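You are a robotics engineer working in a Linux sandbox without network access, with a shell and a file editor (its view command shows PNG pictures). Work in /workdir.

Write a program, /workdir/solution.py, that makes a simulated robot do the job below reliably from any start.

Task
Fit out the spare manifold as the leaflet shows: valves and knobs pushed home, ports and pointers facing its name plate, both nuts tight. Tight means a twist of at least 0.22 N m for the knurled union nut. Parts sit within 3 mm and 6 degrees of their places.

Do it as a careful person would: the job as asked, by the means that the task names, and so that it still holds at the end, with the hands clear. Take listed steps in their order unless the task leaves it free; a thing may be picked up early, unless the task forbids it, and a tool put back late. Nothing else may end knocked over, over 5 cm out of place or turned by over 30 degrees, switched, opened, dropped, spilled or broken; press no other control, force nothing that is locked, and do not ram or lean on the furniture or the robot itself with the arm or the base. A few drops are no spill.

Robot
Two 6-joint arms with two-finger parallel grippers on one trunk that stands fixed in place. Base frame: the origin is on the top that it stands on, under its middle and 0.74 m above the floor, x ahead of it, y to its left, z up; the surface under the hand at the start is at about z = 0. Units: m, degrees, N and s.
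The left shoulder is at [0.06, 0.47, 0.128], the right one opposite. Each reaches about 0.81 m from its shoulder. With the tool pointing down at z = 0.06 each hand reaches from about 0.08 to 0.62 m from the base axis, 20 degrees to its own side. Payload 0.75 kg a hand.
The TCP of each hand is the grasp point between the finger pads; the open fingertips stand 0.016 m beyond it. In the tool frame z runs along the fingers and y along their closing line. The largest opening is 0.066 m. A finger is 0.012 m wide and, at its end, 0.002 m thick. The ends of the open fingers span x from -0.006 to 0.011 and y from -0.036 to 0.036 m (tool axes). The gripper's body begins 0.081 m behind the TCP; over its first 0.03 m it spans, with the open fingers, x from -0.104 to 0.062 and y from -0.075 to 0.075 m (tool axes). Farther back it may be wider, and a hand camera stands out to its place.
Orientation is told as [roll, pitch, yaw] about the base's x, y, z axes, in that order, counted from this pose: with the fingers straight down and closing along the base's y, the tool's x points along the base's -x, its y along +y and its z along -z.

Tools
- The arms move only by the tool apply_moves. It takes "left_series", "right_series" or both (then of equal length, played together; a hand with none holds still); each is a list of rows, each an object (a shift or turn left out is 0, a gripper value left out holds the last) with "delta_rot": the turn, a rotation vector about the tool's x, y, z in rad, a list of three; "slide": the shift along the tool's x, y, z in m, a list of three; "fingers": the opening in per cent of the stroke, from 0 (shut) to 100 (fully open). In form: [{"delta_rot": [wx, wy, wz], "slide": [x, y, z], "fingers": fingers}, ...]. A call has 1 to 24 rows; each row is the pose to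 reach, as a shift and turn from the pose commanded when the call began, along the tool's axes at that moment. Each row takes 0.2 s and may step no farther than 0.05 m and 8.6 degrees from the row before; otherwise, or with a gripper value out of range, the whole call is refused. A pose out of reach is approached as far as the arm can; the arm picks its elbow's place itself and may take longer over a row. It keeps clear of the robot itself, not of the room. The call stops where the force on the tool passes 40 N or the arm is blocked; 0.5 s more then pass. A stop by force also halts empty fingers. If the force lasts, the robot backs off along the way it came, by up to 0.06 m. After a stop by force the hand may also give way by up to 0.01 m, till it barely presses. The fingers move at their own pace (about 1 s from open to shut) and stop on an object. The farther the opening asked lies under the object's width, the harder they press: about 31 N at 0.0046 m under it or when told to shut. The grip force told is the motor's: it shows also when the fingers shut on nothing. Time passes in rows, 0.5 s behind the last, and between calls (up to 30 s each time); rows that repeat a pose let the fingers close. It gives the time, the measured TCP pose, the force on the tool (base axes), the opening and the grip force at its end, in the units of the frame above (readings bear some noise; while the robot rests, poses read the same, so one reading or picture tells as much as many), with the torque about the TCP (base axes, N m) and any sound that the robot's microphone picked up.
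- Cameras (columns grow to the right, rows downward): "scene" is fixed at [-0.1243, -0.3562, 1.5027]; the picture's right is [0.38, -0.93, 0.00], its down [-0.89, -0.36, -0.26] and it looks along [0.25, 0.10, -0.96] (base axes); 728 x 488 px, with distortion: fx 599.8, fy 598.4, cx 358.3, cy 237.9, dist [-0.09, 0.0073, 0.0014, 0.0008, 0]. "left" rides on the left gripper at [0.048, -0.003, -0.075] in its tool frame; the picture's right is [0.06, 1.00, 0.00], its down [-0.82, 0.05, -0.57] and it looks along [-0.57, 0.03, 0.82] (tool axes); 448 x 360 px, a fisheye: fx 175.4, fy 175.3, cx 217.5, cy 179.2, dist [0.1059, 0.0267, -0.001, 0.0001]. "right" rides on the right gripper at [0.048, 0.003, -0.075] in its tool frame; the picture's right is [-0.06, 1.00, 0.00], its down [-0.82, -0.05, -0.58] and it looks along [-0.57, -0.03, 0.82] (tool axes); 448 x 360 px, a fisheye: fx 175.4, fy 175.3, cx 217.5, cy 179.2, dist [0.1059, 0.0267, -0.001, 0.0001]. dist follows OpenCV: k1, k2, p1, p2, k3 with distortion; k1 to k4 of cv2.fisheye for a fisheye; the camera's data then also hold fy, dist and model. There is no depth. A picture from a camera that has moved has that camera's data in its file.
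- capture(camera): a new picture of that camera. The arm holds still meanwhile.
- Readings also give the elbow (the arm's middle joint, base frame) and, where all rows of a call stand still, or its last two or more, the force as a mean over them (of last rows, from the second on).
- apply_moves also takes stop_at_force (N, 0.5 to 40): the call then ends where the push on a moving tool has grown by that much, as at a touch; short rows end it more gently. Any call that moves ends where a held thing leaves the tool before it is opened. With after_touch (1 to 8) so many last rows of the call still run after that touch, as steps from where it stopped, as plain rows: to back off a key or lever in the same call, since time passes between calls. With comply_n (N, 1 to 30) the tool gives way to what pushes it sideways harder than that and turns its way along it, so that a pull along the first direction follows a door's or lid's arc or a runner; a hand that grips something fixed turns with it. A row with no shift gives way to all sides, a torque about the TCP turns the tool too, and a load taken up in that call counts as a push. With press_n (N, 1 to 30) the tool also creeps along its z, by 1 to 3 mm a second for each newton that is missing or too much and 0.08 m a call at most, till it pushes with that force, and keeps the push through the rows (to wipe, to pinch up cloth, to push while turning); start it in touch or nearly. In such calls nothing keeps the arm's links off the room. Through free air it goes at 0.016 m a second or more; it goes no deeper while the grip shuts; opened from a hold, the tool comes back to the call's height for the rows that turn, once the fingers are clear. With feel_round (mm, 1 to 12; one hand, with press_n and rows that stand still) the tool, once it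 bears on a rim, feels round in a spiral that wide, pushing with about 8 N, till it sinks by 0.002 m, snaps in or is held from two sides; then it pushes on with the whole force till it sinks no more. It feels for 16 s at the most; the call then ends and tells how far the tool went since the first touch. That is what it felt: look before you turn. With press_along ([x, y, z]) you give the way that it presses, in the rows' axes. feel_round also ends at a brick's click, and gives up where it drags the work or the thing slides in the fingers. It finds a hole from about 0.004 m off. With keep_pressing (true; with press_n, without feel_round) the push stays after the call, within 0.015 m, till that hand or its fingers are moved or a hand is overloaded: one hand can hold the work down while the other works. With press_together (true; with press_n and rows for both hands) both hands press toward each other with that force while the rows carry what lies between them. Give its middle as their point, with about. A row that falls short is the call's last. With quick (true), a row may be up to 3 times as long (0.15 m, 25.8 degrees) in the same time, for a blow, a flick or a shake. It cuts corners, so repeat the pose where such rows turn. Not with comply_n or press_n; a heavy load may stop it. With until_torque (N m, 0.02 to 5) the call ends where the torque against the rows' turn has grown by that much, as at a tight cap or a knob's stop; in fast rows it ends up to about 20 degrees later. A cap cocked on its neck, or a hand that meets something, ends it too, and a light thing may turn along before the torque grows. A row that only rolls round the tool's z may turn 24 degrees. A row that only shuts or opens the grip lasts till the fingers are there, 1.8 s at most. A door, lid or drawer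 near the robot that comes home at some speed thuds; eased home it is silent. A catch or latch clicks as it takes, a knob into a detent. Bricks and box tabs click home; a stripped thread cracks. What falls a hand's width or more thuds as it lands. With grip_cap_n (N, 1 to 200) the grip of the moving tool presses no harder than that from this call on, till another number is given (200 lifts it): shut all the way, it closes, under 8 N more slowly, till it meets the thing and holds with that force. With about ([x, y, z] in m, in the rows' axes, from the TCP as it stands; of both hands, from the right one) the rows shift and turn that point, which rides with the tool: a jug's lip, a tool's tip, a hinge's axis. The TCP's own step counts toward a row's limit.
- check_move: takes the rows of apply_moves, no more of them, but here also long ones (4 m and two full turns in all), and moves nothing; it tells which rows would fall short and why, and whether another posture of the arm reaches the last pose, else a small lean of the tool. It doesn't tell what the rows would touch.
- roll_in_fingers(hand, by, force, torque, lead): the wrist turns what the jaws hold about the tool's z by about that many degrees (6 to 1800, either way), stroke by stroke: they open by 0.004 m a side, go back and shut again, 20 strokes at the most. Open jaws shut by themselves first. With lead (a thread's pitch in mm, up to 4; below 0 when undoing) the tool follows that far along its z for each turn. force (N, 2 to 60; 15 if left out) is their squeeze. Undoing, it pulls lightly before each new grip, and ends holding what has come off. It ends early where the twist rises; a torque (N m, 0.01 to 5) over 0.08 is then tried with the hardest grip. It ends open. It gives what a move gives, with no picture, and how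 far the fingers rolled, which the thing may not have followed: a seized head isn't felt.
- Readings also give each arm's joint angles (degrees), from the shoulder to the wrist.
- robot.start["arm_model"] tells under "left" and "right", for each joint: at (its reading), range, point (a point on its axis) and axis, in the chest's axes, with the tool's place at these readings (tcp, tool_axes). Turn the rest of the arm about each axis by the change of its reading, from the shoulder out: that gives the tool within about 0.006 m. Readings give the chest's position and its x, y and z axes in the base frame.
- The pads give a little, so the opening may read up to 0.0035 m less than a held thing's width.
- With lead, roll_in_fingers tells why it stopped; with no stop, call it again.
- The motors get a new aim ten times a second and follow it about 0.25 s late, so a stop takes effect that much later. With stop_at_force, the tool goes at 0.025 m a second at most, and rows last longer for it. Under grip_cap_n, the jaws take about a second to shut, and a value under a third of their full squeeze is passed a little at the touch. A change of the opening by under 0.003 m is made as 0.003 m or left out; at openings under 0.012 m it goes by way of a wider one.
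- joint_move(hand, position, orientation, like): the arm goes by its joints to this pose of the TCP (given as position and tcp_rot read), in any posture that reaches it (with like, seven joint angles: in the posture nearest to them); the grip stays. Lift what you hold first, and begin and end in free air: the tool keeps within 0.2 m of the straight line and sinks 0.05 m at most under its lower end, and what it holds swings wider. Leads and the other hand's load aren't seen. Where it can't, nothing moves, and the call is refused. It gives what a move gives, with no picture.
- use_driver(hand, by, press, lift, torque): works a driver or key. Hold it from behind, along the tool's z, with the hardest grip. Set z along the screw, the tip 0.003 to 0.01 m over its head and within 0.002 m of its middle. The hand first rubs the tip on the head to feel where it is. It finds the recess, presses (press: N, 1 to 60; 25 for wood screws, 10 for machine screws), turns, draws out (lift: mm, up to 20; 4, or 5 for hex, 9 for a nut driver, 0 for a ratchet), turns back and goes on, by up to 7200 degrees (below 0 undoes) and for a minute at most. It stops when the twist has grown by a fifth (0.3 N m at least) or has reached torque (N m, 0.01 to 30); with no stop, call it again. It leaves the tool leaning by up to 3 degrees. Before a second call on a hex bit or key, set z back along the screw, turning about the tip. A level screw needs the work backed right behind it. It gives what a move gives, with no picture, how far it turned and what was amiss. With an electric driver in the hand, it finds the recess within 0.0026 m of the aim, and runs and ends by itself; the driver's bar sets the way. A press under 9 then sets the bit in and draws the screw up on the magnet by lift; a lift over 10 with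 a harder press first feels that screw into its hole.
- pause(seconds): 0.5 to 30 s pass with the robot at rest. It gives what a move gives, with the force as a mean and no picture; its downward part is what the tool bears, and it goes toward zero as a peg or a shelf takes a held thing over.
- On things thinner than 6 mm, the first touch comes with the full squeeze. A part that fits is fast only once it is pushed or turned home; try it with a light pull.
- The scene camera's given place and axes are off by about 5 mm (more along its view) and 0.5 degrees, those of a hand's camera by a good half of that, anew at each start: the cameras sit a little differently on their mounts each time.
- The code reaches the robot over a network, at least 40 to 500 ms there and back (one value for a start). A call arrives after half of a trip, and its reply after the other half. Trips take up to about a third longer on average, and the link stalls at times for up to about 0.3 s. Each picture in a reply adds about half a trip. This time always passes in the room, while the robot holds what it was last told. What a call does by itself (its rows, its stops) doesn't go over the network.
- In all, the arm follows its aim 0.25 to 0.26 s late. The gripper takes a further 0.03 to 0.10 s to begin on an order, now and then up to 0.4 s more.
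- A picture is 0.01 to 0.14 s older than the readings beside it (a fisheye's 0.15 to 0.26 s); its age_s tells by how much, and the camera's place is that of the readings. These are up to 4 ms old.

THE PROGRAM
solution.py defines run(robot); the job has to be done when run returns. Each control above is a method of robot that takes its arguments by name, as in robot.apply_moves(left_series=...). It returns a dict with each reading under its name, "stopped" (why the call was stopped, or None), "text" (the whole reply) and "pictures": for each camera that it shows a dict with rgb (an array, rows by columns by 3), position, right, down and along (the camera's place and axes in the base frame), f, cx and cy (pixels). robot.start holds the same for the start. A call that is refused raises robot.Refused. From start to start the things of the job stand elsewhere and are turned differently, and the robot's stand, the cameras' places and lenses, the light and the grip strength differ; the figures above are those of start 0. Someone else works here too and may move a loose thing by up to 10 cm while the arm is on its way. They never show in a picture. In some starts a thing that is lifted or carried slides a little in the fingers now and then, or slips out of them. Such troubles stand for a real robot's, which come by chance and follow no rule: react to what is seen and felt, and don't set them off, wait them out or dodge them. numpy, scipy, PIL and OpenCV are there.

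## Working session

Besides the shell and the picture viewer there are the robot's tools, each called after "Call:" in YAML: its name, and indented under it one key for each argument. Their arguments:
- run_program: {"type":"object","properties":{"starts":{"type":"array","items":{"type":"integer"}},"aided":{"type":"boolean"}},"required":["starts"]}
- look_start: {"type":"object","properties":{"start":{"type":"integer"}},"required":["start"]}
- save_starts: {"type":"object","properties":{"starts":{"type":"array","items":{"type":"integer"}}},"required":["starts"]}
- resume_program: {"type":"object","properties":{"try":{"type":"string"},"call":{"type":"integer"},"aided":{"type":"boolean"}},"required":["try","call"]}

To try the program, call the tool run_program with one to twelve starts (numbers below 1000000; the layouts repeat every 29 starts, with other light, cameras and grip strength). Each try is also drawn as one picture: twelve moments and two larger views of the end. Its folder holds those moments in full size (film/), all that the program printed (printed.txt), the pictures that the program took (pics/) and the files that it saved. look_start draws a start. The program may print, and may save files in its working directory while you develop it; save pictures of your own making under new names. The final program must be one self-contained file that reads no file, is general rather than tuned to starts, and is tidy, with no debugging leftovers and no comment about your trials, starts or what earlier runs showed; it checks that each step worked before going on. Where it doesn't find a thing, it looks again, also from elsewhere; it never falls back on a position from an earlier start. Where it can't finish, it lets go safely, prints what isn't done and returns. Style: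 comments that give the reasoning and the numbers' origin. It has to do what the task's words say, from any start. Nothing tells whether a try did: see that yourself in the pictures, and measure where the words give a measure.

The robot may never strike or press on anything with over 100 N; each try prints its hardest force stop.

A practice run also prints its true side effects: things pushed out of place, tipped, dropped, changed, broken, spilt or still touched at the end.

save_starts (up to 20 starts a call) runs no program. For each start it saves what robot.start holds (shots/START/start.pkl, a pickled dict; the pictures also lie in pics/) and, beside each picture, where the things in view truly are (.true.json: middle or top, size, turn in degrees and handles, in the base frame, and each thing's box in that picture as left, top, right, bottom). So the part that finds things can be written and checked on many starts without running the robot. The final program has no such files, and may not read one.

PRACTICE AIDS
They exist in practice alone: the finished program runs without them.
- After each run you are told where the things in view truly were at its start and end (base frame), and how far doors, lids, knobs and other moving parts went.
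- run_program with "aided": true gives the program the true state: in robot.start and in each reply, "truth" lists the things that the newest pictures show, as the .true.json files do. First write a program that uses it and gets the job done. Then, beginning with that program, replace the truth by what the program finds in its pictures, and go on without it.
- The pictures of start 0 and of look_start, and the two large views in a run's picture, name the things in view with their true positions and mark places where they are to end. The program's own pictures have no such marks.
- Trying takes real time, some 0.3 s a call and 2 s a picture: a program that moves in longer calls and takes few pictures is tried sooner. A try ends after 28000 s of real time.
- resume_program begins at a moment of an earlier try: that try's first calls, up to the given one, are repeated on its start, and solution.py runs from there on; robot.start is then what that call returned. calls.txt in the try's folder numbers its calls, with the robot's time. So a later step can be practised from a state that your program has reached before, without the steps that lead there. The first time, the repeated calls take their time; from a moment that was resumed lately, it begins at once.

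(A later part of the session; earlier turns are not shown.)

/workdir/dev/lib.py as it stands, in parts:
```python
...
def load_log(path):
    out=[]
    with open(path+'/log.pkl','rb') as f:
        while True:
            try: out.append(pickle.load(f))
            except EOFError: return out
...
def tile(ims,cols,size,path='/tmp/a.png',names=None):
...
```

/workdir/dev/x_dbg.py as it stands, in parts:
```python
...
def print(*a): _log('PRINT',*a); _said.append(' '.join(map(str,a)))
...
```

```bash
cd /workdir; cat dev/x_dbg.py dev/sub.py dev/d.sh dev/calls.py dev/v.py dev/t6.py dev/both.sh; cat dev/lib.py
```

```text
import pickle, time, resource, os, builtins, traceback
np.set_printoptions(precision=1, suppress=True, linewidth=200)
_NAMES={'centring ring':'ring','hose nipple':'nipple','blanking plug':'plug','manifold y valve':'valve','cream stem knob':'knob','knurled union nut':'nut'}
class _D: n=0; t=0; f=None; truth=[]; y=None; room=None; depth=0; view=None; write=True; lines=[]
def _log(*a):
    s='%d %.0fs '%(_D.n,_D.t)+' '*_D.depth+' '.join(str(x) for x in a); _D.lines.append(s)
    if _D.f: _D.f.write(s+'\n'); _D.f.flush()
class Logged:
    def __init__(s, r):
        s.r = r; s.start = r.start; s.Refused = r.Refused; s.f = open('log.pkl', 'wb') if _D.write else None; s.dump(('start', {}, r.start))
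    def dump(s,x):
        if s.f: pickle.dump(x, s.f); s.f.flush()
        r=x[2]; _D.t=r.get('t',_D.t); T=r.get('truth')
        if T:
            _D.truth=T if isinstance(T,list) else T.get('things',[])
            for t in _D.truth:
                if _D.y is None and t['name']=='new cartridge': _D.y=t['centre'][1]-.42
                if _D.y is None and t['name']=='red clamp bar': _D.y=t['centre'][1]-.57
        if r.get('stopped'): _log('STOPPED',r['stopped'])
        if r.get('heard'): _log('HEARD',r['heard'])
    def __getattr__(s, n):
        def f(**k):
            r = getattr(s.r, n)(**k); _D.n += 1; s.dump((n, k, r)); return r
        return f
def _true(p):
    c=[t for t in _D.truth if _NAMES.get(t['name'])==p.kind]
    if not c or _D.y is None: return ''
    t=min(c,key=lambda t:norm(np.array(t['centre'])-(.28,_D.y,0)-p.middle)); e=(p.middle-np.array(t['centre'])+(.28,_D.y,0))*1e3
    return 'err%s tt%.0f ty%.0f'%(e,t.get('tilt',0),t.get('yaw',0))
def _p(p): return '%s%s tilt%.0f hd%.0f'%(p.kind,p.middle*1e3,angle_between(p.pose[:3,2],EZ)/DEG,heading(p.pose[:3,0])/DEG)+(' s%.2f(e%.2f)'%(sureness(p),p.share) if hasattr(p,'quality') and hasattr(p,'share') else '')+' '+_true(p)
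def _shot(name,view,p):
    if not _D.write or not hasattr(view,'rgb'): return
    os.makedirs('v',exist_ok=True); u=view.project(p.skin); c=(u.min(0)+u.max(0))/2; h=max(30,np.ptp(u,axis=0).max()*.75); s=240/(2*h)
    M=np.array([[s,0,120-s*c[0]],[0,s,120-s*c[1]]]); im=cv2.warpAffine((255*(view.rgb[...,::-1]/255.)**.7).astype(np.uint8),M,(240,240),flags=cv2.INTER_CUBIC)
    for x in Edges(view,p,gap=3/s*2).uv: cv2.circle(im,tuple(int(v*16) for v in M@np.r_[x,1]),14,(0,255,0),-1,cv2.LINE_AA,4)
    cv2.imwrite('v/%04d_%s.png'%(_D.n,name),im)
def _wrap(name,before=None,after=None,indent=0):
    f=globals()[name]
    def g(*a,**k):
        if before: before(*a,**k)
        _D.depth+=indent
        try: r=f(*a,**k)
        finally: _D.depth-=indent
        if after: after(r,*a,**k)
        return r
    globals()[name]=g
def _keep(r,views,part,*a,**k): _D.last=(views,r)
_wrap('rated',after=_keep)
def _rec(r,views,g,others,*a):
    if _D.t>_D.t0:
        _log('recognise',_p(r)); v=sharpest(views,r,others)
        if v: _shot('rec',v[0],r)
_D.t0=1e9
_wrap('recognise',after=_rec)
def _found(r,room,*a):
    _D.t0=_D.t; _log('search done; missing',missing(room),'cpu %.0f'%time.process_time())
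    if not a[1:] and _D.t<200:
        for p in room.parts: _log('  ',_p(p))
_wrap('search',after=_found)
_wrap('lose',lambda room,p:_log('LOSE',_p(p)))
_wrap('bring',lambda room,seat,l:_log('== bring',seat.name),indent=1)
_wrap('fasten',lambda room,seat:_log('== fasten',seat.name,'turned %.1f'%(seat.turned()/DEG),seat.pushed),indent=1)
_wrap('put_aside',lambda *a:_log('== put aside'),indent=1)
_wrap('search_again',lambda *a:_log('== search again'),indent=1)
def _take(room,arm,part,g,views):
    G=inv(g['band'])@g['pose']; _log('take',arm.name,_p(part),'band',g['band'][:3,3]*1e3,'lean %.0f cost %.1f'%(angle_between(-G[:3,2],EZ)/DEG,g['cost']),'toolz',(part.pose@g['pose'])[:3,2])
_wrap('take',_take,indent=1)
def _close(arm,tool,back):
    if back>.03: _log('last look',_p(_D.last[1])); _shot('take',_D.last[0][0],_D.last[1])
_wrap('close_in',_close,lambda r,arm,tool,back:_log('closed in',step_between(tool,arm.tool)/spread_of(1,1),'q',arm.q/DEG))
_ML=measure_load
def measure_load(room,arm):
    before=arm.load.pose; L=room.look; got=[]
    room.look=lambda a:got.append(L(a)) or got[-1]
    try: _ML(room,arm)
    finally: del room.look
    p=arm.load.at(arm.tool@arm.load.pose); p=rated(got,fit(got,p,known_to(.01,.01),(2,),room.things()),room.things()); b=inv(arm.grasp['pose']); _shot('held',got[0],p)
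    d=lambda A:np.r_[(arm.load.pose@arm.grasp['band']-A@arm.grasp['band'])[:3,3]*1e3,rotvec(arm.load.pose[:3,:3]@A[:3,:3].T)/DEG]
    _log('held w%.1f'%(arm.width*1e3),'vs plan',d(b),'vs last',d(before),_p(p))
_wrap('put',lambda room,arm,goals:_log('put',len(goals.poses)),lambda r,*a:_log('put at',_p(r.at(r.pose))[:48]),indent=1)
_wrap('sink',lambda arm,tool,e:_log('sink from',(arm.tool-tool)[:3,3]*1e3,'q',arm.q/DEG),lambda r,arm,tool,e:_log('sunk',r,(arm.tool-tool)[:3,3]*1e3,'F',arm.reading('contact_force'),'w%.1f'%(arm.width*1e3)))
_EX=examine
def examine(room,seat,height):
    try: z=_EX(room,seat,height)
    finally:
        V,p=_D.last
        _log('examine',seat.name,'z%.1f'%(p.pose[2,3]*1e3),'xy',(p.pose[:2,3]-(0,seat.y))*1e3,_p(p),len(V))
        for i,v in enumerate(V[:2]): _shot('exam%d'%i,v,p)
    return z
_wrap('from_above',after=lambda r,room,seat,*a,**k:_log('above',r[0].name,'q',r[0].q/DEG))
_wrap('run_down',after=lambda r,arm,tool,turn:_log('stroke',r,'Tz %.2f'%arm.reading('ft_torque')[2],step_between(tool,arm.tool)/spread_of(1,1),'w%.1f'%(arm.width*1e3)))
_wrap('tighten',after=lambda r,arm,tool:_log('tighten %.2f'%r,step_between(tool,arm.tool)/spread_of(1,1)))
_SEND=Arm.send
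def _send(s,aims,width=None,**o):
    r=_SEND(s,aims,width,**o)
    if 'press_n' in o: _log('press',o['press_n'],s.tool[:3,3]*1e3,'F',s.reading('contact_force'),'w%.1f'%(s.width*1e3))
    return r
Arm.send=_send
_said=[]
def print(*a): _log('PRINT',*a); _said.append(' '.join(map(str,a)))
_run=run
def run(robot):
    if _D.write: _D.f=open('dbg.txt','w')
    try: _run(Logged(robot))
    except Exception: _log(traceback.format_exc()); builtins.print(traceback.format_exc()[-300:])
    builtins.print('%d troubles; %s; t %.0f cpu %.0f s, %d MB' % (len(_said)-1,''.join(_said[-1:])[:150],_D.t,time.process_time(), resource.getrusage(resource.RUSAGE_SELF).ru_maxrss // 1024))
import os; os.chdir('/workdir')
def sub(p,a,b):
    import glob
    if '/' not in p: p=glob.glob('src/'+p+'_*.py')[0]
    s=open(p).read(); assert s.count(a)>=1,(p,a); open(p,'w').write(s.replace(a,b))
def between(p,a,z,b):
    """replace from a up to (not including) z"""
    import glob
    if '/' not in p: p=glob.glob('src/'+p+'_*.py')[0]
    s=open(p).read(); i=s.index(a); j=s.index(z,i+1) if z else len(s); open(p,'w').write(s[:i]+b+s[j:])
#!/bin/bash
# d.sh RUN first last [grep -v pattern]
awk -v a=$2 -v b=$3 '$1>=a && $1<=b' /workdir/runs/$1/dbg.txt | grep -v "${4:-recognise\|^[0-9]* [0-9]*s *put [0-9]\|put at\|sink from}" | sed -e 's/ tilt/ t/; s/  */ /g; s/\[ /[/g; s/ vs last \[[^]]*\]//; s/the commanded pose is now the measured one//; s/ [0-9]*s / /' | cut -c1-${W:-150}
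"""calls.py RUN first last"""
from lib import *
L=load_log('/workdir/runs/'+sys.argv[1])
for i in range(int(sys.argv[2]),min(len(L),int(sys.argv[3])+1)):
    n,k,r=L[i]
    if n!='apply_moves': print(i,n,k if n!='capture' else ''); continue
    h='left' if 'left_series' in k else 'right'; rows=k[h+'_series']; np.set_printoptions(precision=1)
    print(i,h[0],len(rows),np.array(rows[-1]['slide'])*1e3,np.array(rows[-1]['delta_rot'])/DEG,rows[0].get('fingers','') and round(rows[0]['fingers']),{a:b for a,b in k.items() if 'series' not in a} or '','->',np.array(r[h+'_position'])*1e3,'F',np.array(r[h+'_contact_force']),'Tz',r[h+'_ft_torque'][2],'w',r[h+'_width'],r['stopped'] or '',r.get('heard') or '', np.array(r[h+'_joint angles'])[[0,1,3,4,5,6]] if len(sys.argv)>4 else '')
"""v.py RUN first last [cols] [pattern]: tiles the overlays of those calls"""
import sys,glob,os,cv2,numpy as np
run,a,b=sys.argv[1],int(sys.argv[2]),int(sys.argv[3]); cols=int(sys.argv[4]) if len(sys.argv)>4 else 6; pat=sys.argv[5] if len(sys.argv)>5 else ''
fs=[f for f in sorted(glob.glob('/workdir/runs/%s/v/*%s*.png'%(run,pat))) if a<=int(os.path.basename(f)[:4])<=b][:36]
ims=[cv2.putText(cv2.imread(f),os.path.basename(f)[:-4],(3,14),0,.5,(0,0,255),1,cv2.LINE_AA) for f in fs]
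while len(ims)%cols: ims.append(np.zeros_like(ims[0]))
cv2.imwrite('/tmp/a.png',np.vstack([np.hstack(ims[i:i+cols]) for i in range(0,len(ims),cols)]))
"""kinematic dry run of the job on cached layouts, vision stubbed"""
import lib
from lib import *
def parts_of(k,room,V):
    f='/workdir/cache/parts%d.pkl'%k
    if not os.path.exists(f):
        keep=lib.close_views; lib.close_views=lambda room,p,d,n:V
        search(room,V); lib.close_views=keep
        pickle.dump([(p.kind,p.pose) for p in room.parts],open(f,'wb'))
    room.parts=[Thing(n,SHAPES[n],T) for n,T in pickle.load(open(f,'rb'))]
def dry(k):
    room,V,tr=cached(k); parts_of(k,room,V); rob=room.link.robot; out=[]
    if missing(room):
        for t in tr:
            if NAMES.get(t['name'])=='nipple' and 'nipple' in missing(room): room.parts.append(Thing('nipple',SHAPES['nipple'],shift(*t['at'][:2],.004)))
    lib.friction=lambda q:(np.zeros(6),np.zeros(6))
    for a in room.arms: a.jump_to(room.parked(a))
    class FV:
        def __init__(s,arm): s.eye=(arm.tool@arm.mount)[:3,3]
    room.look=lambda arm:FV(arm)
    def refit_(views,part,*a,**k): p=part.at(part.pose); p.quality=1; return p
    lib.refit=refit_; lib.recognise=lambda v,g,o,e:refit_(v,e); lib.review=lambda *a:None; lib.sharpest=lambda v,*a:v
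    lib.measure_load=lambda room,arm:None
    def take_(room,arm,part,grasp,views):
        rob.w=float(grasp['width']); G=grasp['pose']; lean=angle_between(-G[:3,2],EZ)/DEG
        out.append('%s%s(%.0f,%.0f|h%.0f l%.0f c%.1f)'%(part.kind[:2],arm.name[0].upper(),*part.middle[:2]*1e3,grasp['band'][2,3]*1e3,lean,grasp['cost'])); TAKE(room,arm,part,grasp,views)
    def put_(room,arm,goals):
        g=present_grasp(arm); c=(goals.rate(arm,g,room.things())[:,0]); i=c.argmin(); p=PUT(room,arm,goals)
        out[-1]+='>%.1f'%(c[i]-goals.costs[i])+('' if p.pose[2,3]>.06 else ' STAGE(%.0f,%.0f,%.1f)'%(*p.middle[:2]*1e3,goals.costs[i])); return p
    lib.take=take_; lib.put=put_
    am=Kin.apply_moves
    def moves(**o):
        r=am(rob,**o); rob.state['heard']='snap' if 'press_n' in o else None
        for h in('left','right'):
            if rob.state[h+'_width']==0: rob.state[h+'_width']=rob.w
            rob.state[h+'_ft_torque']=[0,0,.5]
        return r
    rob.apply_moves=moves
    seats=make_seats(); t=time.process_time(); lib.print=lambda s:out.append('!!'+s)
    work(room,seats)
    return out,[s.name for s in seats if not s.done],rob,time.process_time()-t
TAKE,PUT=lib.take,lib.put
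if __name__=='__main__':
    for k in map(int,sys.argv[2:]):
        saved=dict(lib.__dict__); out,left,rob,t=dry(k); lib.__dict__.update(saved)
        import re
        hard=[o for o in out if '!!' in o or 'STAGE' in o or max(float(x) for x in re.findall(r'(?:c|>)(\d+\.\d)',o))>4]
        print(k,'moves',len(out),'t %.0f calls %d cpu %.0f'%(rob.t,rob.calls,t),'LEFT' if left else '',left or '',' '.join(out if sys.argv[1]=='all' else hard[:12]),flush=True)
#!/bin/bash
# both.sh script: runs it on the even and odd layouts in parallel
export OMP_NUM_THREADS=1; cd /workdir/dev
python $1 /tmp/p1 $(seq 0 2 28) > /tmp/o1 2>&1 &  python $1 /tmp/p2 $(seq 1 2 27) > /tmp/o2 2>&1; wait; sort -n /tmp/o1 /tmp/o2
python - <<'E'
from lib import *
if os.path.exists('/tmp/p1'):
    a=[pickle.load(open(f,'rb')) for f in ('/tmp/p1','/tmp/p2')]; ims=a[0][0]+a[1][0]; names=a[0][1]+a[1][1]
    if ims: tile(ims[:48],8,(190,190),names=names)
    os.remove('/tmp/p1')
E
import sys,pickle,glob,json,time,os
sys.path.insert(0,'/workdir/dev')
for _f in sorted(glob.glob('/workdir/src/*.py')): exec(compile(open(_f).read(),_f,'exec'))
np.set_printoptions(precision=2,suppress=True,linewidth=200)
SU=spread_of(1,1)
def load_log(path):
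    out=[]
    with open(path+'/log.pkl','rb') as f:
        while True:
            try: out.append(pickle.load(f))
            except EOFError: return out
def overlay(view,items,s=3,box=None,gamma=0.7,flip=False):
    im=(255*(view.rgb[...,::-1]/255.)**gamma).astype(np.uint8); im=cv2.resize(im,None,fx=s,fy=s,interpolation=cv2.INTER_CUBIC)
    for uv,col in items:
        for u in uv: cv2.circle(im,(int(round(((u[0]+.5)*s-.5)*16)),int(round(((u[1]+.5)*s-.5)*16))),12,col,-1,cv2.LINE_AA,4)
    if box is not None: im=im[int(max(0,box[1])*s):int(box[3]*s),int(max(0,box[0])*s):int(box[2]*s)]
    return im[::-1,::-1].copy() if flip else im
def tile(ims,cols,size,path='/tmp/a.png',names=None):
    out=[]
    for i,im in enumerate(ims):
        o=np.zeros((size[1],size[0],3),np.uint8)
        if im.size:
            f=min(size[0]/im.shape[1],size[1]/im.shape[0]); im=cv2.resize(im,None,fx=f,fy=f,interpolation=cv2.INTER_AREA if f<1 else cv2.INTER_CUBIC)[:size[1],:size[0]]; o[:im.shape[0],:im.shape[1]]=im
        if names: cv2.putText(o,str(names[i]),(3,14),0,.45,(0,0,255),1,cv2.LINE_AA)
        out.append(o)
    while len(out)%cols: out.append(np.zeros_like(out[0]))
    cv2.imwrite(path,np.vstack([np.hstack(out[i:i+cols]) for i in range(0,len(out),cols)]))
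class End(BaseException): pass
class Replay:
    """Plays a log back, whatever the program asks: moves return the readings before the next capture."""
    class Refused(Exception): pass
    def __init__(s,path): s.L=load_log(path); s.start=s.L[0][2]; s.i=1
    def __getattr__(s,n):
        def f(**k):
            if s.i>=len(s.L): raise End()
            m,kk,r=s.L[s.i][:3]
            if m!=n: raise End('diverged at %d: %s vs %s'%(s.i,n,m))
            s.i+=1; return r
        return f
class Kin:
    """A robot without physics or pictures, for trying the motion planning."""
    class Refused(Exception): pass
    def __init__(s,start):
        s.start=start; s.state=dict(start); s.t=0; s.calls=0; s.aim={}
    def _set(s,h,T):
        s.aim[h]=T; R=T[:3,:3]@about(1,np.pi); s.state=dict(s.state)
        s.state[h+'_position']=T[:3,3]; s.state[h+'_tcp_rot']=np.array([np.arctan2(R[2,1],R[2,2]),-np.arcsin(R[2,0]),np.arctan2(R[1,0],R[0,0])])/DEG
        s.state['stopped']=None; s.state['t']=s.t; return s.state
    def joint_move(s,hand,position,orientation): s.t+=3; a,b,c=np.array(orientation)*DEG; return s._set(hand,pose(about(2,c)@about(1,b)@about(0,a)@about(1,np.pi),position))
    def pause(s,seconds): s.t+=seconds; return s.state
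    def capture(s,camera): return {'pictures':{camera:s.start['pictures'][camera]}}
    def apply_moves(s,left_series=None,right_series=None,**o):
        h='left' if left_series else 'right'; rows=left_series or right_series; s.t+=.2*len(rows)+.7; s.calls+=1; last=np.eye(4)
        for r in rows:
            T=nudged(np.eye(4),np.r_[r['slide'],r['delta_rot']]); d=step_between(last,T); last=T
            assert norm(d[:3])<=.05 and (norm(d[3:])<=8.6*DEG or norm(d[3:5])<1e-4 and abs(d[5])<24*DEG),d
            if 'fingers' in r: s.state[h+'_width']=r['fingers']*FULL_OPENING/100
        return s._set(h,s.aim[h]@last)
NAMES={'centring ring':'ring','hose nipple':'nipple','blanking plug':'plug','manifold y valve':'valve','cream stem knob':'knob','knurled union nut':'nut'}
def truth_of(L,first=False):
    """all things that the log's replies named: {(name,centre): entry}"""
    out={}
    for n,k,r in (l[:3] for l in L):
        T=r.get('truth') or []
        for t in (T if isinstance(T,list) else T.get('things',[])): out[(t['name'],tuple(t['centre']))]=t
    return list(out.values())
def man_y(L):
    for t in truth_of(L):
        if t['name']=='new cartridge': return t['centre'][1]-.42
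        if t['name']=='red clamp bar': return t['centre'][1]-.57
def survey_of(path):
    r=Replay(path); room=Room(r); views=survey(room); return room,views,r.L
def layout_path(k): return glob.glob('/workdir/runs/01[567]_start%d'%k)[0]
def cached(k):
    """room (with scenery), views, truth (bench frame) of the aided survey of layout k"""
    f='/workdir/cache/%d.pkl'%k
    if not os.path.exists(f):
        room,V,L=survey_of(layout_path(k)); find_scenery(room,V); sc=room.fixed[4:]; assert len(sc)==6; tr=truth_of(L); y=man_y(L)
        for t in tr: t['at']=np.array(t['centre'])-(.28,y,0)
        arms=[(a.base,a.errors,a.sightings,a.mount,0) for a in room.arms]
        vs=[({'rgb':v.rgb,'f':v.focal[0],'fy':v.focal[1],'cx':v.centre[0],'cy':v.centre[1],'dist':v.dist,'model':'fisheye' if v.fisheye else 'x','right':v.pose[:3,0],'down':v.pose[:3,1],'along':v.pose[:3,2],'position':v.pose[:3,3]},v.clear,[(a.shape.cones,a.shape.marks,a.pose) for a in v.arms]) for v in V]
        os.makedirs('/workdir/cache',exist_ok=True); pickle.dump((L[0][2],arms,vs,[(s.pose,s.share) for s in sc],tr),open(f,'wb'))
    start,arms,vs,sc,tr=pickle.load(open(f,'rb')); room=Room(Kin(start)); V=[]
    for a,s in zip(room.arms,arms): a.base,a.errors,a.sightings,a.mount,_=s; a.jump_to(room.parked(a))
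    for p,c,A in vs:
        v=View(p); v.clear=c; V.append(v)
        for cones,marks,T in A: s=Shape(40); s.cones=cones; s.marks=marks; v.arms.append(Thing('arm',s,T))
    room.fixed=[MANIFOLD,Thing('mast', Shape(20).lathe([(50, 0), (50, 45), (36, 70), (36, 900)]), room.arms[0].base)]+[a.foot() for a in room.arms]
    for (t,_),(T,sh) in zip(make_scenery(),sc): t=t.at(T); t.share=sh; room.fixed.append(t)
    return room,V,tr
def plan_view(room,extra=(),s=1000):
    im=np.full((int(.9*s),int(1.5*s),3),255,np.uint8)
    px=lambda P:np.c_[(.75-P[:,1])*s,(.5-P[:,0])*s].astype(int)
    for t in room.things()+list(extra):
        col={'valve':(0,0,0),'nut':(255,0,0),'knob':(0,160,200),'ring':(0,0,255),'plug':(0,0,160),'nipple':(0,160,0)}.get(t.kind,(150,150,150))
        for u in px(apply(t.pose,t.shape.marks[:,:3])): cv2.circle(im,tuple(map(int,u)),1,col,-1)
    for a in room.arms: cv2.circle(im,tuple(map(int,px(a.shoulder[None,:3,3])[0])),int(.6*s),(200,200,255),1)
    return im
```

```bash
cd /workdir/dev; export OMP_NUM_THREADS=1; W=170 ./d.sh 019_start2 455 545; python calls.py 019_start2 500 512 q
```

```text
455 held w24.1 vs plan [-5.3 0. 9.9 -34.6 -22.3 -18.1] valve[-221.4 -121.7 32.1] t89 hd74 s1.13(e0.59) err[-2.4 1.3 4.1] tt97 ty49
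459 sunk False [0.6 -1.3 9.4] F [2.1 0.7 26.3] w23.6
460 PRINT valve 1: the valve did not go down into its place
460 == put aside
461 held w24.1 vs plan [-5.5 0. 10. -34.8 -22.6 -18.4] valve[-222.1 -122.5 31.9] t89 hd74 s1.10(e0.58) err[-2.1 1.5 4.9] tt97 ty49
464 held w24.1 vs plan [-5.6 0.1 10.1 -35.1 -22.4 -18.7] valve[-183.7 -121.1 33.9] t90 hd132 s1.17(e0.62) err[-2.7 -1.1 3.9] tt97 ty107
468 sunk False [0.5 0.2 10.4] F [0.3 -1.7 23.9] w23.8
470 held w24.1 vs plan [-5.5 0. 10. -35.3 -22.7 -18.8] valve[-183.2 -120.7 32. ] t89 hd132 s1.17(e0.62) err[-2.2 -0.7 5. ] tt97 ty108
474 sunk False [1.3 0.3 9.9] F [-1.2 -0.4 23.1] w23.8
476 held w24.1 vs plan [-5.8 0.1 10.2 -35.6 -23.2 -18.9] valve[-183.2 -121.1 33.3] t89 hd132 s1.16(e0.62) err[-2.2 -1.1 4.3] tt97 ty108
480 sunk False [0.9 -0.3 10.4] F [-4.2 -10.1 22.7] w23.8
482 held w24.1 vs plan [-5.8 0.1 10.3 -36. -23.3 -19.1] valve[-181.3 -121.3 31.9] t89 hd132 s1.13(e0.60) err[-2.3 -1.3 4.9] tt97 ty107
486 sunk False [1.7 0.3 10. ] F [-3.3 -11.7 24.8] w23.6
488 held w24.1 vs plan [-5.9 0.1 10.5 -36.2 -23.7 -19.5] valve[-183. -120.6 32.6] t89 hd132 s1.16(e0.62) err[-3. -1.6 4.6] tt97 ty108
492 sunk False [1.3 -1. 10.8] F [-3.8 -8.5 25.2] w23.6
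494 held w24.1 vs plan [-6. 0.1 10.5 -36.5 -24. -19.6] valve[-183.6 -119.9 33. ] t89 hd132 s1.14(e0.61) err[-2.6 -0.9 5. ] tt97 ty107
498 sunk False [0.6 0.2 10.7] F [-3.5 -4.1 25.7] w23.6
499 PRINT valve 1: the valve did not go down into its place
499 == put aside
500 held w24.1 vs plan [-5.8 0. 10.2 -36. -23.3 -19.1] valve[-183.6 -122.4 32.7] t90 hd132 s1.13(e0.60) err[-2.6 -1.4 4.7] tt97 ty107
503 held w24.1 vs plan [-6. 0.2 10.6 -36.2 -23.5 -19.7] valve[-162. -124.8 31.1] t90 hd-113 s1.09(e0.59) err[2. -1.8 4.1] tt99 ty-141
507 STOPPED stopped in row 4 (right hand): the force on the tool passed its limit at 40 N (the readings are from after the stop); 
507 sunk False [1.9 2.1 12.5] F [1. -3.6 5.5] w23.8
509 held w24.1 vs plan [-6.2 0.2 10.7 -37.1 -24. -20.4] valve[-165.1 -122.4 31.3] t89 hd-114 s1.07(e0.57) err[1.9 -2.4 4.3] tt98 ty-140
513 STOPPED stopped in row 3 (right hand): the force on the tool passed its limit at 40 N (the readings are from after the stop); 
513 sunk False [0.3 3.2 11.9] F [0.1 -1.7 7.4] w23.6
515 held w24.1 vs plan [-6. 0.1 10.3 -36.8 -24. -19.8] valve[-166.5 -122.8 31.3] t89 hd-115 s1.16(e0.62) err[1.5 -2.8 5.3] tt97 ty-140
519 STOPPED stopped in row 4 (right hand): the force on the tool passed its limit at 44 N (the readings are from after the stop); 
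519 sunk False [-0.3 3.4 12.2] F [-0.5 -2. 6.4] w23.8
521 held w24.1 vs plan [-6. 0.1 10. -36.6 -23.8 -19.6] valve[-163.5 -122.6 30.5] t89 hd-114 s1.13(e0.60) err[1.5 -1.6 4.5] tt97 ty-139
525 STOPPED stopped in row 4 (right hand): the force on the tool passed its limit at 43 N (the readings are from after the stop); 
525 sunk False [0.8 2.8 11.8] F [-1.4 -4.6 7.7] w23.8
527 held w24.1 vs plan [-6.1 -0. 9.8 -36.5 -23.5 -19.5] valve[-166.5 -122.3 31. ] t90 hd-115 s1.10(e0.59) err[1.5 -2.3 5. ] tt97 ty-139
531 STOPPED stopped in row 3 (right hand): the force on the tool passed its limit at 40 N (the readings are from after the stop); 
531 sunk False [0.9 3.4 11.7] F [-0.2 -3.7 6.4] w23.8
533 held w24.3 vs plan [-6.2 0. 9.9 -36.4 -23.4 -19.5] valve[-165.9 -121.1 29.8] t90 hd-114 s1.09(e0.58) err[2.1 -2.1 4.8] tt97 ty-138
537 STOPPED stopped in row 3 (right hand): the force on the tool passed its limit at 40 N (the readings are from after the stop); 
537 sunk False [0.5 2.9 11.2] F [-0.8 -5.2 7.4] w23.8
538 PRINT valve 1: the valve did not go down into its place
538 == put aside
539 held w24.1 vs plan [-6.3 0. 9.8 -36.8 -24. -19.9] valve[-166.4 -123.1 30.8] t89 hd-114 s1.03(e0.55) err[1.6 -2.1 4.8] tt97 ty-138
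541 held w24.1 vs plan [-6.6 0.1 10.3 -37.2 -24.2 -20.5] valve[-236.5 -100.4 31.1] t89 hd-122 s1.22(e0.65) err[1.5 -2.4 5.1] tt97 ty-147
545 sunk False [0. 1.9 11.6] F [-3.3 -9.2 35.7] w23.6
500 capture 
501 r 2 [ 19.3 -29.2 -24.5] [ 0.  -1.1  0.5]   -> [  95.9 -261.6   86. ] F [-0.3 -2.7 -8.2] Tz -0.05 w 0.0241   [ 81.2  16.8 113.5  -1.1 103.5  55.8]
502 r 18 [-56.4  25.3   9.8] [ 52.3 -75.5 -69.2]   -> [ 134.9 -237.8   45.8] F [-3.8  8.8 -7. ] Tz -0.23 w 0.0241   [113.9   1.7 151.2 -65.9  63.1  24.2]
503 capture 
504 r 1 [-9.2  5.2  5. ] [-0.   0.7  0.4]   -> [ 133.7 -236.3   41.4] F [  3.1 -11.9  18.8] Tz 0.29 w 0.0239   [114.3   3.1 151.2 -66.8  62.8  26.6]
505 r 1 [0.  1.2 0.7] [-0.3  0.2  0.2]   -> [ 133.8 -235.9   41.3] F [  2.5 -14.4  19. ] Tz 0.46 w 0.0239   [114.3   3.4 150.9 -66.7  63.   26.6]
506 r 1 [-1.4  0.8 -0.4] [ 0.1 -0.1 -0.1]   -> [ 133.5 -235.5   41.2] F [  6.3 -11.7  20.8] Tz 0.43 w 0.0238   [114.3   3.6 150.8 -66.7  63.2  26.8]
507 r 4 [-1.5  2.8  4.9] [ 0.2 -0.  -0.1]   -> [ 133.6 -233.1   42.1] F [ 1.  -3.6  5.5] Tz 0.27 w 0.0238 stopped in row 4 (right hand): the force on the tool passed its limit at 40 N (the readings are from after the stop); the commanded pose is now the measured one  [114.5   3.9 150.8 -67.6  63.4  27.1]
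508 r 2 [ 0.7 -5.9 -6.6] [-1.9 -0.8  1.9]   -> [ 131.6 -235.9   45.5] F [-0.4 -2.6 -9.1] Tz -0.08 w 0.0241   [114.2   2.  150.2 -64.7  63.3  24. ]
509 capture 
510 r 1 [-2.3 12.7  7.8] [ 0.8  1.5 -1. ]   -> [ 131.1 -233.    40.8] F [-1.9 -4.1 21.7] Tz 0.29 w 0.0241   [114.7   4.  150.2 -66.3  63.3  27.9]
511 r 1 [2.1 3.5 0.9] [-0.4  0.3 -0.1]   -> [ 131.3 -233.3   40.5] F [ 1.3 -1.1 20.3] Tz 0.22 w 0.0238   [114.8   4.2 150.4 -66.7  63.4  29.2]
512 r 1 [-0.   1.2  0.3] [-0.  -0.  -0.2]   -> [ 131.2 -233.8   40.4] F [ 0.3 -0.3 26.1] Tz 0.19 w 0.0236   [114.9   4.4 150.4 -66.8  63.5  29.7]
```

```bash
cd /workdir/dev; export OMP_NUM_THREADS=1; n=$(grep -m1 -n "bring valve 1" ../runs/019_start2/dbg.txt | cut -d: -f2 | cut -d' ' -f1); echo $n; W=170 ./d.sh 019_start2 $n 452 | head -50
```

```text
327
327 examine right union nut z80.9 xy [-0.2 0.1] nut[0. -162.4 93.4] t2 hd-180 s1.30(e0.75) err[0. -0.4 1.4] tt0 ty-30 2
327 == bring valve 1
329 take right valve[171.6 -54.7 14.1] t91 hd139 s1.42(e0.78) err[0.6 0.3 -0.9] tt90 ty139 band [0. 0. 14.] lean 75 cost 0.3 toolz [-0.2 -0.2 -1. ]
331 last look valve[170.8 -56.2 12.7] t90 hd139 s1.59(e0.85) err[-0.2 -1.2 -2.3] tt90 ty139
336 closed in [-0.4 1.5 -3. 0.2 -0.4 -0.5] q [36.4 40.6 68.8 -5.1 83.9 -11.7]
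339 held w24.5 vs plan [0. 1.5 5. -15.1 -2.8 -5.3] valve[169.7 -51.3 72.7] t85 hd142 s1.05(e0.57) err[-2.3 -0.3 1.7] tt89 ty168
342 held w24.5 vs plan [-1.7 -0.3 8.4 -7.8 -6.4 -5.7] valve[-9.8 80.1 143.3] t4 hd-111 s0.98(e0.54) err[-1.8 0.1 -0.7] tt4 ty-29
346 sunk False [-1.1 0. 17.1] F [-1.7 -3.7 5.7] w24.5
348 held w24.5 vs plan [-3. 0.3 10.5 -5.9 -8.8 -4.2] valve[-7.7 78.2 143.3] t2 hd-107 s1.05(e0.57) err[-3.7 0.2 -0.7] tt9 ty-22
352 sunk False [-1.1 -0.1 17.4] F [2.9 2.9 6.5] w24.7
354 held w24.5 vs plan [-4.3 0.1 12.6 -4.8 -11.1 -4.2] valve[-6.5 78.2 142.7] t1 hd-105 s1.04(e0.56) err[-5.5 1.2 -0.3] tt11 ty-20
358 sunk False [-0.6 -0.5 18.1] F [3.6 1.5 5. ] w24.5
360 held w24.5 vs plan [-4.6 0.1 13.2 -3.6 -11.6 -3.6] valve[-4.5 78.2 143.9] t1 hd-106 s0.98(e0.53) err[-6.5 1.2 -1.1] tt13 ty-19
364 sunk False [-0.8 -0.4 18.1] F [4.2 1.5 6. ] w24.7
366 held w24.5 vs plan [-4.9 0.1 13.9 -4.2 -11.9 -3.8] valve[-6.8 77.5 144.3] t1 hd-104 s0.97(e0.53) err[-6.8 1.5 -0.7] tt13 ty-18
370 sunk False [-0.8 0.5 17.9] F [5.2 3.9 6.4] w24.7
372 held w24.5 vs plan [-4.9 0.1 13.8 -1.4 -12.1 -2.8] valve[-6.7 79.2 143.8] t1 hd-107 s0.96(e0.53) err[-7.7 1.2 -1.2] tt14 ty-18
376 sunk False [-0.6 0.1 17.7] F [11.1 7.6 8.2] w24.7
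377 PRINT valve 1: the valve did not go down into its place
377 == put aside
378 held w24.5 vs plan [-4.9 0.1 13.7 -2.6 -12.3 -3.3] valve[-5.2 77.3 143.5] t1 hd-103 s0.93(e0.51) err[-7.2 1.3 -0.5] tt14 ty-16
382 held w24.5 vs plan [-4.6 0. 13.4 -21.3 -12.2 -11. ] valve[-238.9 -19.3 41.7] t89 hd131 s1.14(e0.64) err[-0.9 -0.3 0.7] tt103 ty50
382 PRINT valve 1: the valve has slid in the fingers
382 == put aside
383 held w24.5 vs plan [-4.5 0.1 13.3 -22.8 -12.2 -11.7] valve[-238.9 -19.4 42.4] t89 hd131 s1.18(e0.67) err[-0.9 -0.4 1.4] tt103 ty50
386 held w24.5 vs plan [-4.6 0.1 13.5 -22.1 -12.1 -11.1] valve[-185.8 -139.2 30.3] t90 hd125 s1.27(e0.68) err[-0.8 -1.2 0.3] tt101 ty95
390 sunk False [1.5 -1. 3.6] F [-0.2 0.1 8.6] w24.5
392 held w24.5 vs plan [-4.9 0.2 11.1 -24.8 -16.7 -12.6] valve[-186.2 -135.6 36.8] t85 hd127 s1.20(e0.64) err[-1.2 -0.6 1.8] tt94 ty109
396 sunk False [1.3 -2. 3.6] F [0.2 3.2 13.8] w24.5
398 held w24.5 vs plan [-3.5 -0.2 8.6 -29.8 -20.8 -16.6] valve[-187.4 -135.3 38.6] t85 hd129 s1.12(e0.60) err[-2.4 -1.3 4.6] tt92 ty114
402 sunk False [0.8 -0.2 10.3] F [-0.2 3.9 28.4] w23.8
404 held w24.5 vs plan [-3.9 0. 9.1 -30.5 -21. -16.8] valve[-185.5 -136. 32.7] t89 hd126 s1.17(e0.62) err[-2.5 0. 4.7] tt96 ty104
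408 sunk False [0.7 0.1 10.1] F [-0.7 2.5 28.4] w23.8
410 held w24.3 vs plan [-4.2 0.1 9.6 -32.1 -21.9 -17.7] valve[-187.3 -137.7 32. ] t88 hd126 s1.16(e0.62) err[-2.3 -0.7 4. ] tt96 ty104
414 sunk False [1.1 -0.1 10.9] F [-0.7 -5. 29.9] w23.8
416 held w24.5 vs plan [-4.7 0.2 10.1 -33.4 -23.2 -18.4] valve[-186.7 -135. 32.5] t88 hd126 s1.11(e0.59) err[-2.7 0. 5.5] tt97 ty103
420 sunk False [1.3 0.5 11.1] F [-2.5 -2.8 34.1] w23.8
421 PRINT valve 1: the valve did not go down into its place
421 == put aside
422 held w24.5 vs plan [-4.9 0.1 10.3 -34.1 -23.8 -18.6] valve[-186.6 -138.3 29. ] t89 hd126 s1.09(e0.58) err[-2.6 -0.3 5. ] tt97 ty101
425 held w24.5 vs plan [-5. 0.2 10.6 -34. -24. -18.9] valve[-221. -123.4 30.2] t89 hd74 s1.12(e0.58) err[-2. 1.6 5.2] tt98 ty48
429 sunk False [-0.1 0.2 11. ] F [2.8 1.8 36.5] w23.4
431 held w24.3 vs plan [-5.2 0.2 10.7 -35.6 -24.9 -19.5] valve[-221.1 -123.3 32.7] t88 hd74 s1.11(e0.58) err[-3.1 1.7 5.7] tt98 ty48
435 sunk False [0.6 0.4 11.8] F [2.8 1.2 30.9] w23.6
437 held w24.3 vs plan [-5.3 0.1 10.5 -35.2 -23.8 -19. ] valve[-221.6 -122.6 31.5] t90 hd73 s1.10(e0.57) err[-2.6 1.4 4.5] tt99 ty45
441 sunk False [-0.1 -0.1 10.9] F [0.2 1.6 30. ] w23.6
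443 held w24.3 vs plan [-5.2 0. 10.2 -34.7 -22.7 -18.5] valve[-219.1 -123.2 32. ] t90 hd73 s1.11(e0.58) err[-2.1 0.8 4. ] tt98 ty47
447 sunk False [0.9 -0.3 9.6] F [3. -1.9 30.1] w23.6
449 held w24.1 vs plan [-5.1 -0. 9.9 -34.3 -22.1 -18. ] valve[-222.8 -122.8 32.9] t90 hd73 s1.10(e0.58) err[-2.8 1.2 3.9] tt98 ty48
```

```bash
cd /workdir/dev; export OMP_NUM_THREADS=1; python - <<'E'
from lib import *
L=load_log('/workdir/runs/019_start2')
ims=[];names=[]
for i in (331,339,342,348,372,382):
    p=L[i][2]['pictures']['right']['rgb']; im=(255*(p[...,::-1]/255.)**.6).astype(np.uint8)
    ims.append(im[60:360,60:390]); names.append(i)
tile(ims,3,(500,455),names=names)
E
python calls.py 019_start2 332 338; for r in 0 5; do grep -A12 -m1 "bring valve 1" ../runs/019_start$r/dbg.txt | grep -v recog | cut -c1-170; done
```

```text
332 r 2 [ 6.5 -2.1  8.9] [ 0.7 -3.1  0.5]   -> [ 459.6 -191.8   59.6] F [16.7 14.4 -0.4] Tz -0.05 w 0.0455   
333 r 1 [-0.6  1.9 11.9] [-0.5  1.2 -0.1]   -> [ 459.1 -192.5   56.4] F [ 0.4  1.1 -1.6] Tz 0.09 w 0.0455   
334 r 5 [-0.9  1.4 40.7] [-0.1  1.2 -0.3]   -> [ 455.2 -197.4   28.9] F [3.4 3.7 5. ] Tz -0.04 w 0.0455   
335 r 2 [0.5 0.5 1.1] [-0.2 -0.  -0.2]   -> [ 454.7 -198.5   26.6] F [3.8 2.7 4.4] Tz -0.03 w 0.0455   
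336 r 2 [ 0.8 -1.7  1.1] [0.4 0.1 0.2]   -> [ 453.5 -200.4   24.3] F [4.9 4.5 3.8] Tz -0.11 w 0.0455   
337 r 1 [0. 0. 0.] [0. 0. 0.] 0.0  -> [ 453.8 -200.9   23.9] F [4.9 3.7 5.7] Tz -0.08 w 0.0248   
338 r 7 [ 12.9  -2.6 -77.7] [ 0.7 -3.4 -0.5]   -> [ 455.4 -197.7   79.6] F [-1.9 -1.2 -7.9] Tz 0.01 w 0.0245   
355 664s == bring valve 1
357 668s  take right valve[-211.7  -49.9   13.5] tilt90 hd123 s1.38(e0.79) err[-0.7  0.1 -1.5] tt90 ty123 band [ 0.  0. 14.] lean 75 cost 0.3 toolz [-0.2 -0.2 -1. ]
359 673s   last look valve[-211.6  -49.9   13.8] tilt89 hd123 s1.54(e0.84) err[-0.6  0.1 -1.2] tt90 ty123
364 678s   closed in [-0.9 -0.3 -1.9 -0.  -0.8 -0.7] q [ 82.1   5.4 127.7  11.7  56.9  42.1]
367 681s   held w24.5 vs plan [  0.5   1.4   4.2 -13.7  -2.3  -4.8] vs last [ -0.9   1.    2.3 -13.7  -3.2  -5.4] valve[-212.2  -50.6   69.5] tilt86 hd126 s1.14(e0.60) er
367 681s  put 24
370 688s   held w27.9 vs plan [ 0.2  0.1  2.9 -3.5  0.4 -0.7] vs last [-0.3 -1.3 -1.3 10.2  2.8  4. ] valve[-10.1  79.1 144. ] tilt4 hd-115 s1.44(e0.75) err[-1.1  0.1  0.
373 691s   sink from [-0.7  1.1 21.3] q [  43.    54.    53.3   65.3  111.5 -116.6]
374 692s   sunk False [-1.2  0.4 17.4] F [3.1 1.9 3.1] w29.1
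376 693s   held w29.1 vs plan [0.5 0.  1.9 9.6 1.1 2.7] vs last [ 0.3 -0.1 -1.  13.2  0.7  3.3] valve[-10.   79.1 143.5] tilt1 hd-118 s1.56(e0.79) err[-4.   2.1  0.5] tt1
376 693s PRINT valve 1: the valve has slid in the fingers
376 693s == put aside
316 629s == bring valve 1
318 633s  take right valve[ 182.3 -159.5   13.9] tilt91 hd164 s1.47(e0.82) err[ 0.3  0.5 -1.1] tt90 ty164 band [ 0.  0. 14.] lean 75 cost 0.3 toolz [-0.1 -0.3 -1. ]
320 636s   last look valve[ 181.9 -160.5   13.6] tilt89 hd164 s1.53(e0.85) err[-0.1 -0.5 -1.4] tt90 ty164
326 644s PRINT valve 1: the fingers met something
326 644s == bring valve 1
328 648s  take right valve[ 88.3 -92.5  14.1] tilt91 hd-100 s1.35(e0.76) err[ 0.3 -0.5 -0.9] tt90 ty-100 band [ 0.  0. 14.] lean 90 cost 0.3 toolz [ 0.  0. -1.]
330 652s   last look valve[ 87.8 -92.1  13.9] tilt90 hd-100 s1.13(e0.65) err[-0.2 -0.1 -1.1] tt90 ty-100
336 659s PRINT valve 1: the fingers met something
336 659s == bring valve 1
338 663s  take right valve[ 129.8 -284.8   18.3] tilt91 hd146 s1.30(e0.76) err[-0.2 -0.8 -0.7] tt90 ty146 band [ 0.  0. 14.] lean 60 cost 1.4 toolz [-0.4 -0.3 -0.8]
```

View /tmp/a.png

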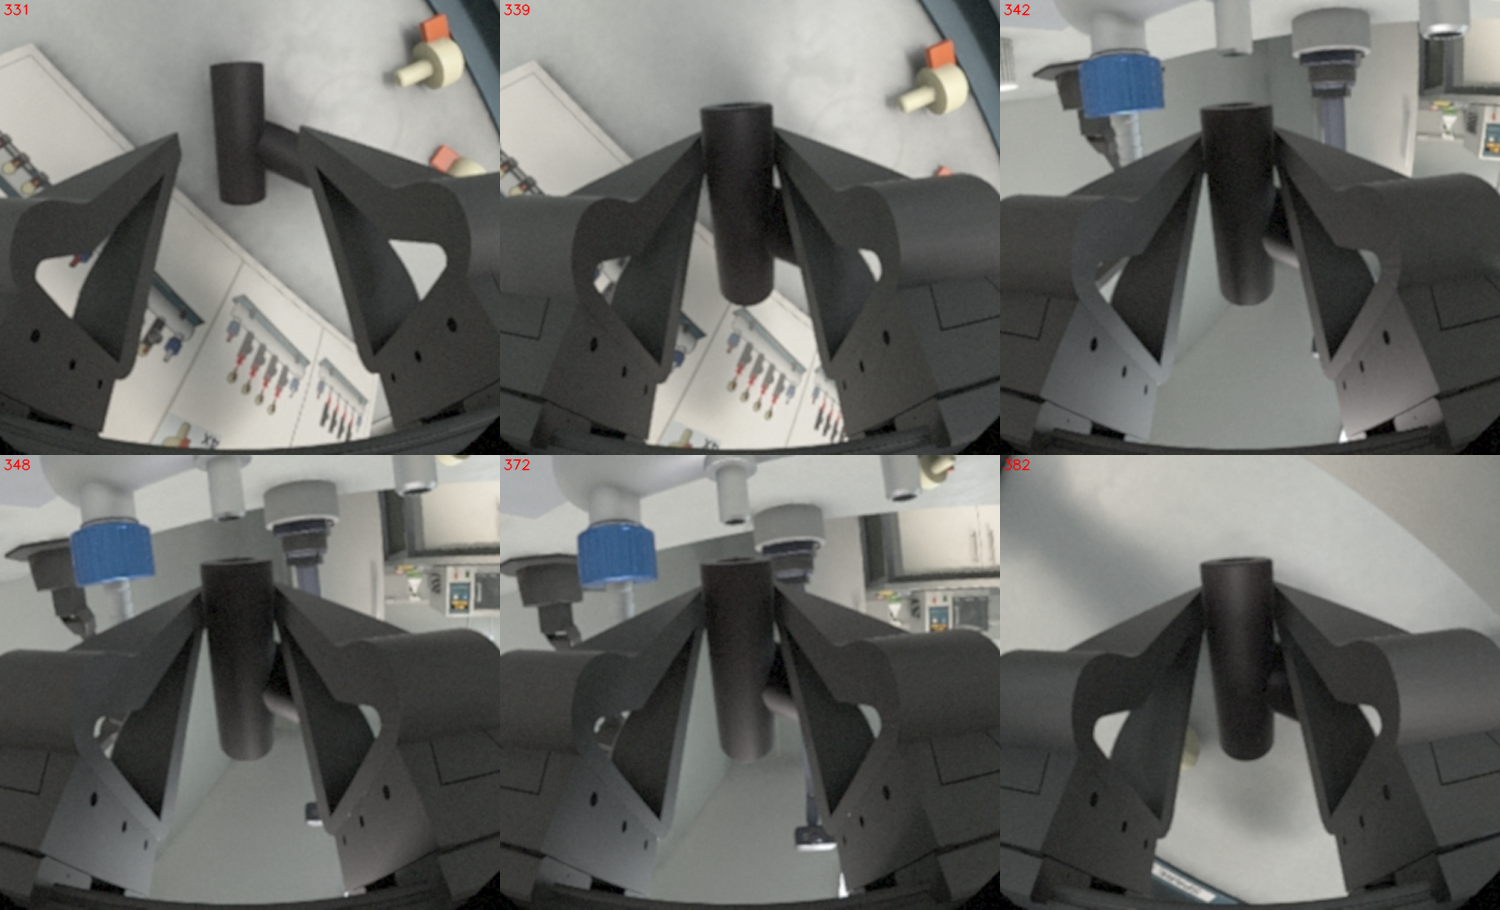

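```bash
cd /workdir/dev; export OMP_NUM_THREADS=1; python - <<'E'
import cv2,numpy as np,glob
fs=['019_start2/v/0331_take','019_start2/v/0339_held','019_start2/v/0342_held','019_start2/v/0372_held','019_start0/v/0367_held','019_start0/v/0376_held']
ims=[cv2.resize(cv2.imread('/workdir/runs/'+f+'.png'),(480,480),interpolation=cv2.INTER_CUBIC) for f in fs]
cv2.imwrite('/tmp/a.png',np.vstack([np.hstack(ims[:3]),np.hstack(ims[3:])]))
E
python - <<'E'
from lib import *
L=load_log('/workdir/runs/019_start2')
for i in (331,339,342,372):
    T=L[i][2]['truth']; T=T if isinstance(T,list) else T['things']
    r=L[i-1][2]
    print(i,r['right_position'],r['right_tcp_rot'],r['right_width'])
    for t in T:
        if 'valve' in t['name'] and (t['centre'][2]>.05 or abs(t['centre'][0]-.451)<.01): print({k:v for k,v in t.items() if k!='name'})
E
```

```text
331 [0.4652, -0.186, 0.0818] [-3.1, 15.3, 48.6] 0.0455
{'centre': [0.451, -0.175, 0.015], 'size': [0.03, 0.068, 0.078], 'yaw': 139.0, 'tilt': 90, 'foot_top_z': [-0.001, 0.03]}
339 [0.4554, -0.1977, 0.0796] [-3.8, 13.8, 49.2] 0.0245
{'centre': [0.452, -0.171, 0.071], 'size': [0.03, 0.068, 0.078], 'yaw': 168.0, 'tilt': 89, 'foot_top_z': [0.054, 0.087]}
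342 [0.2868, -0.0294, 0.1234] [5.3, -70.5, 145.9] 0.0245
{'centre': [0.272, -0.04, 0.144], 'size': [0.03, 0.068, 0.078], 'yaw': -29.0, 'tilt': 4, 'foot_top_z': [0.104, 0.185]}
372 [0.2969, -0.0296, 0.1253] [7.2, -60.9, 154.4] 0.0245
{'centre': [0.281, -0.042, 0.145], 'size': [0.03, 0.068, 0.078], 'yaw': -18.0, 'tilt': 14, 'foot_top_z': [0.102, 0.187]}
```

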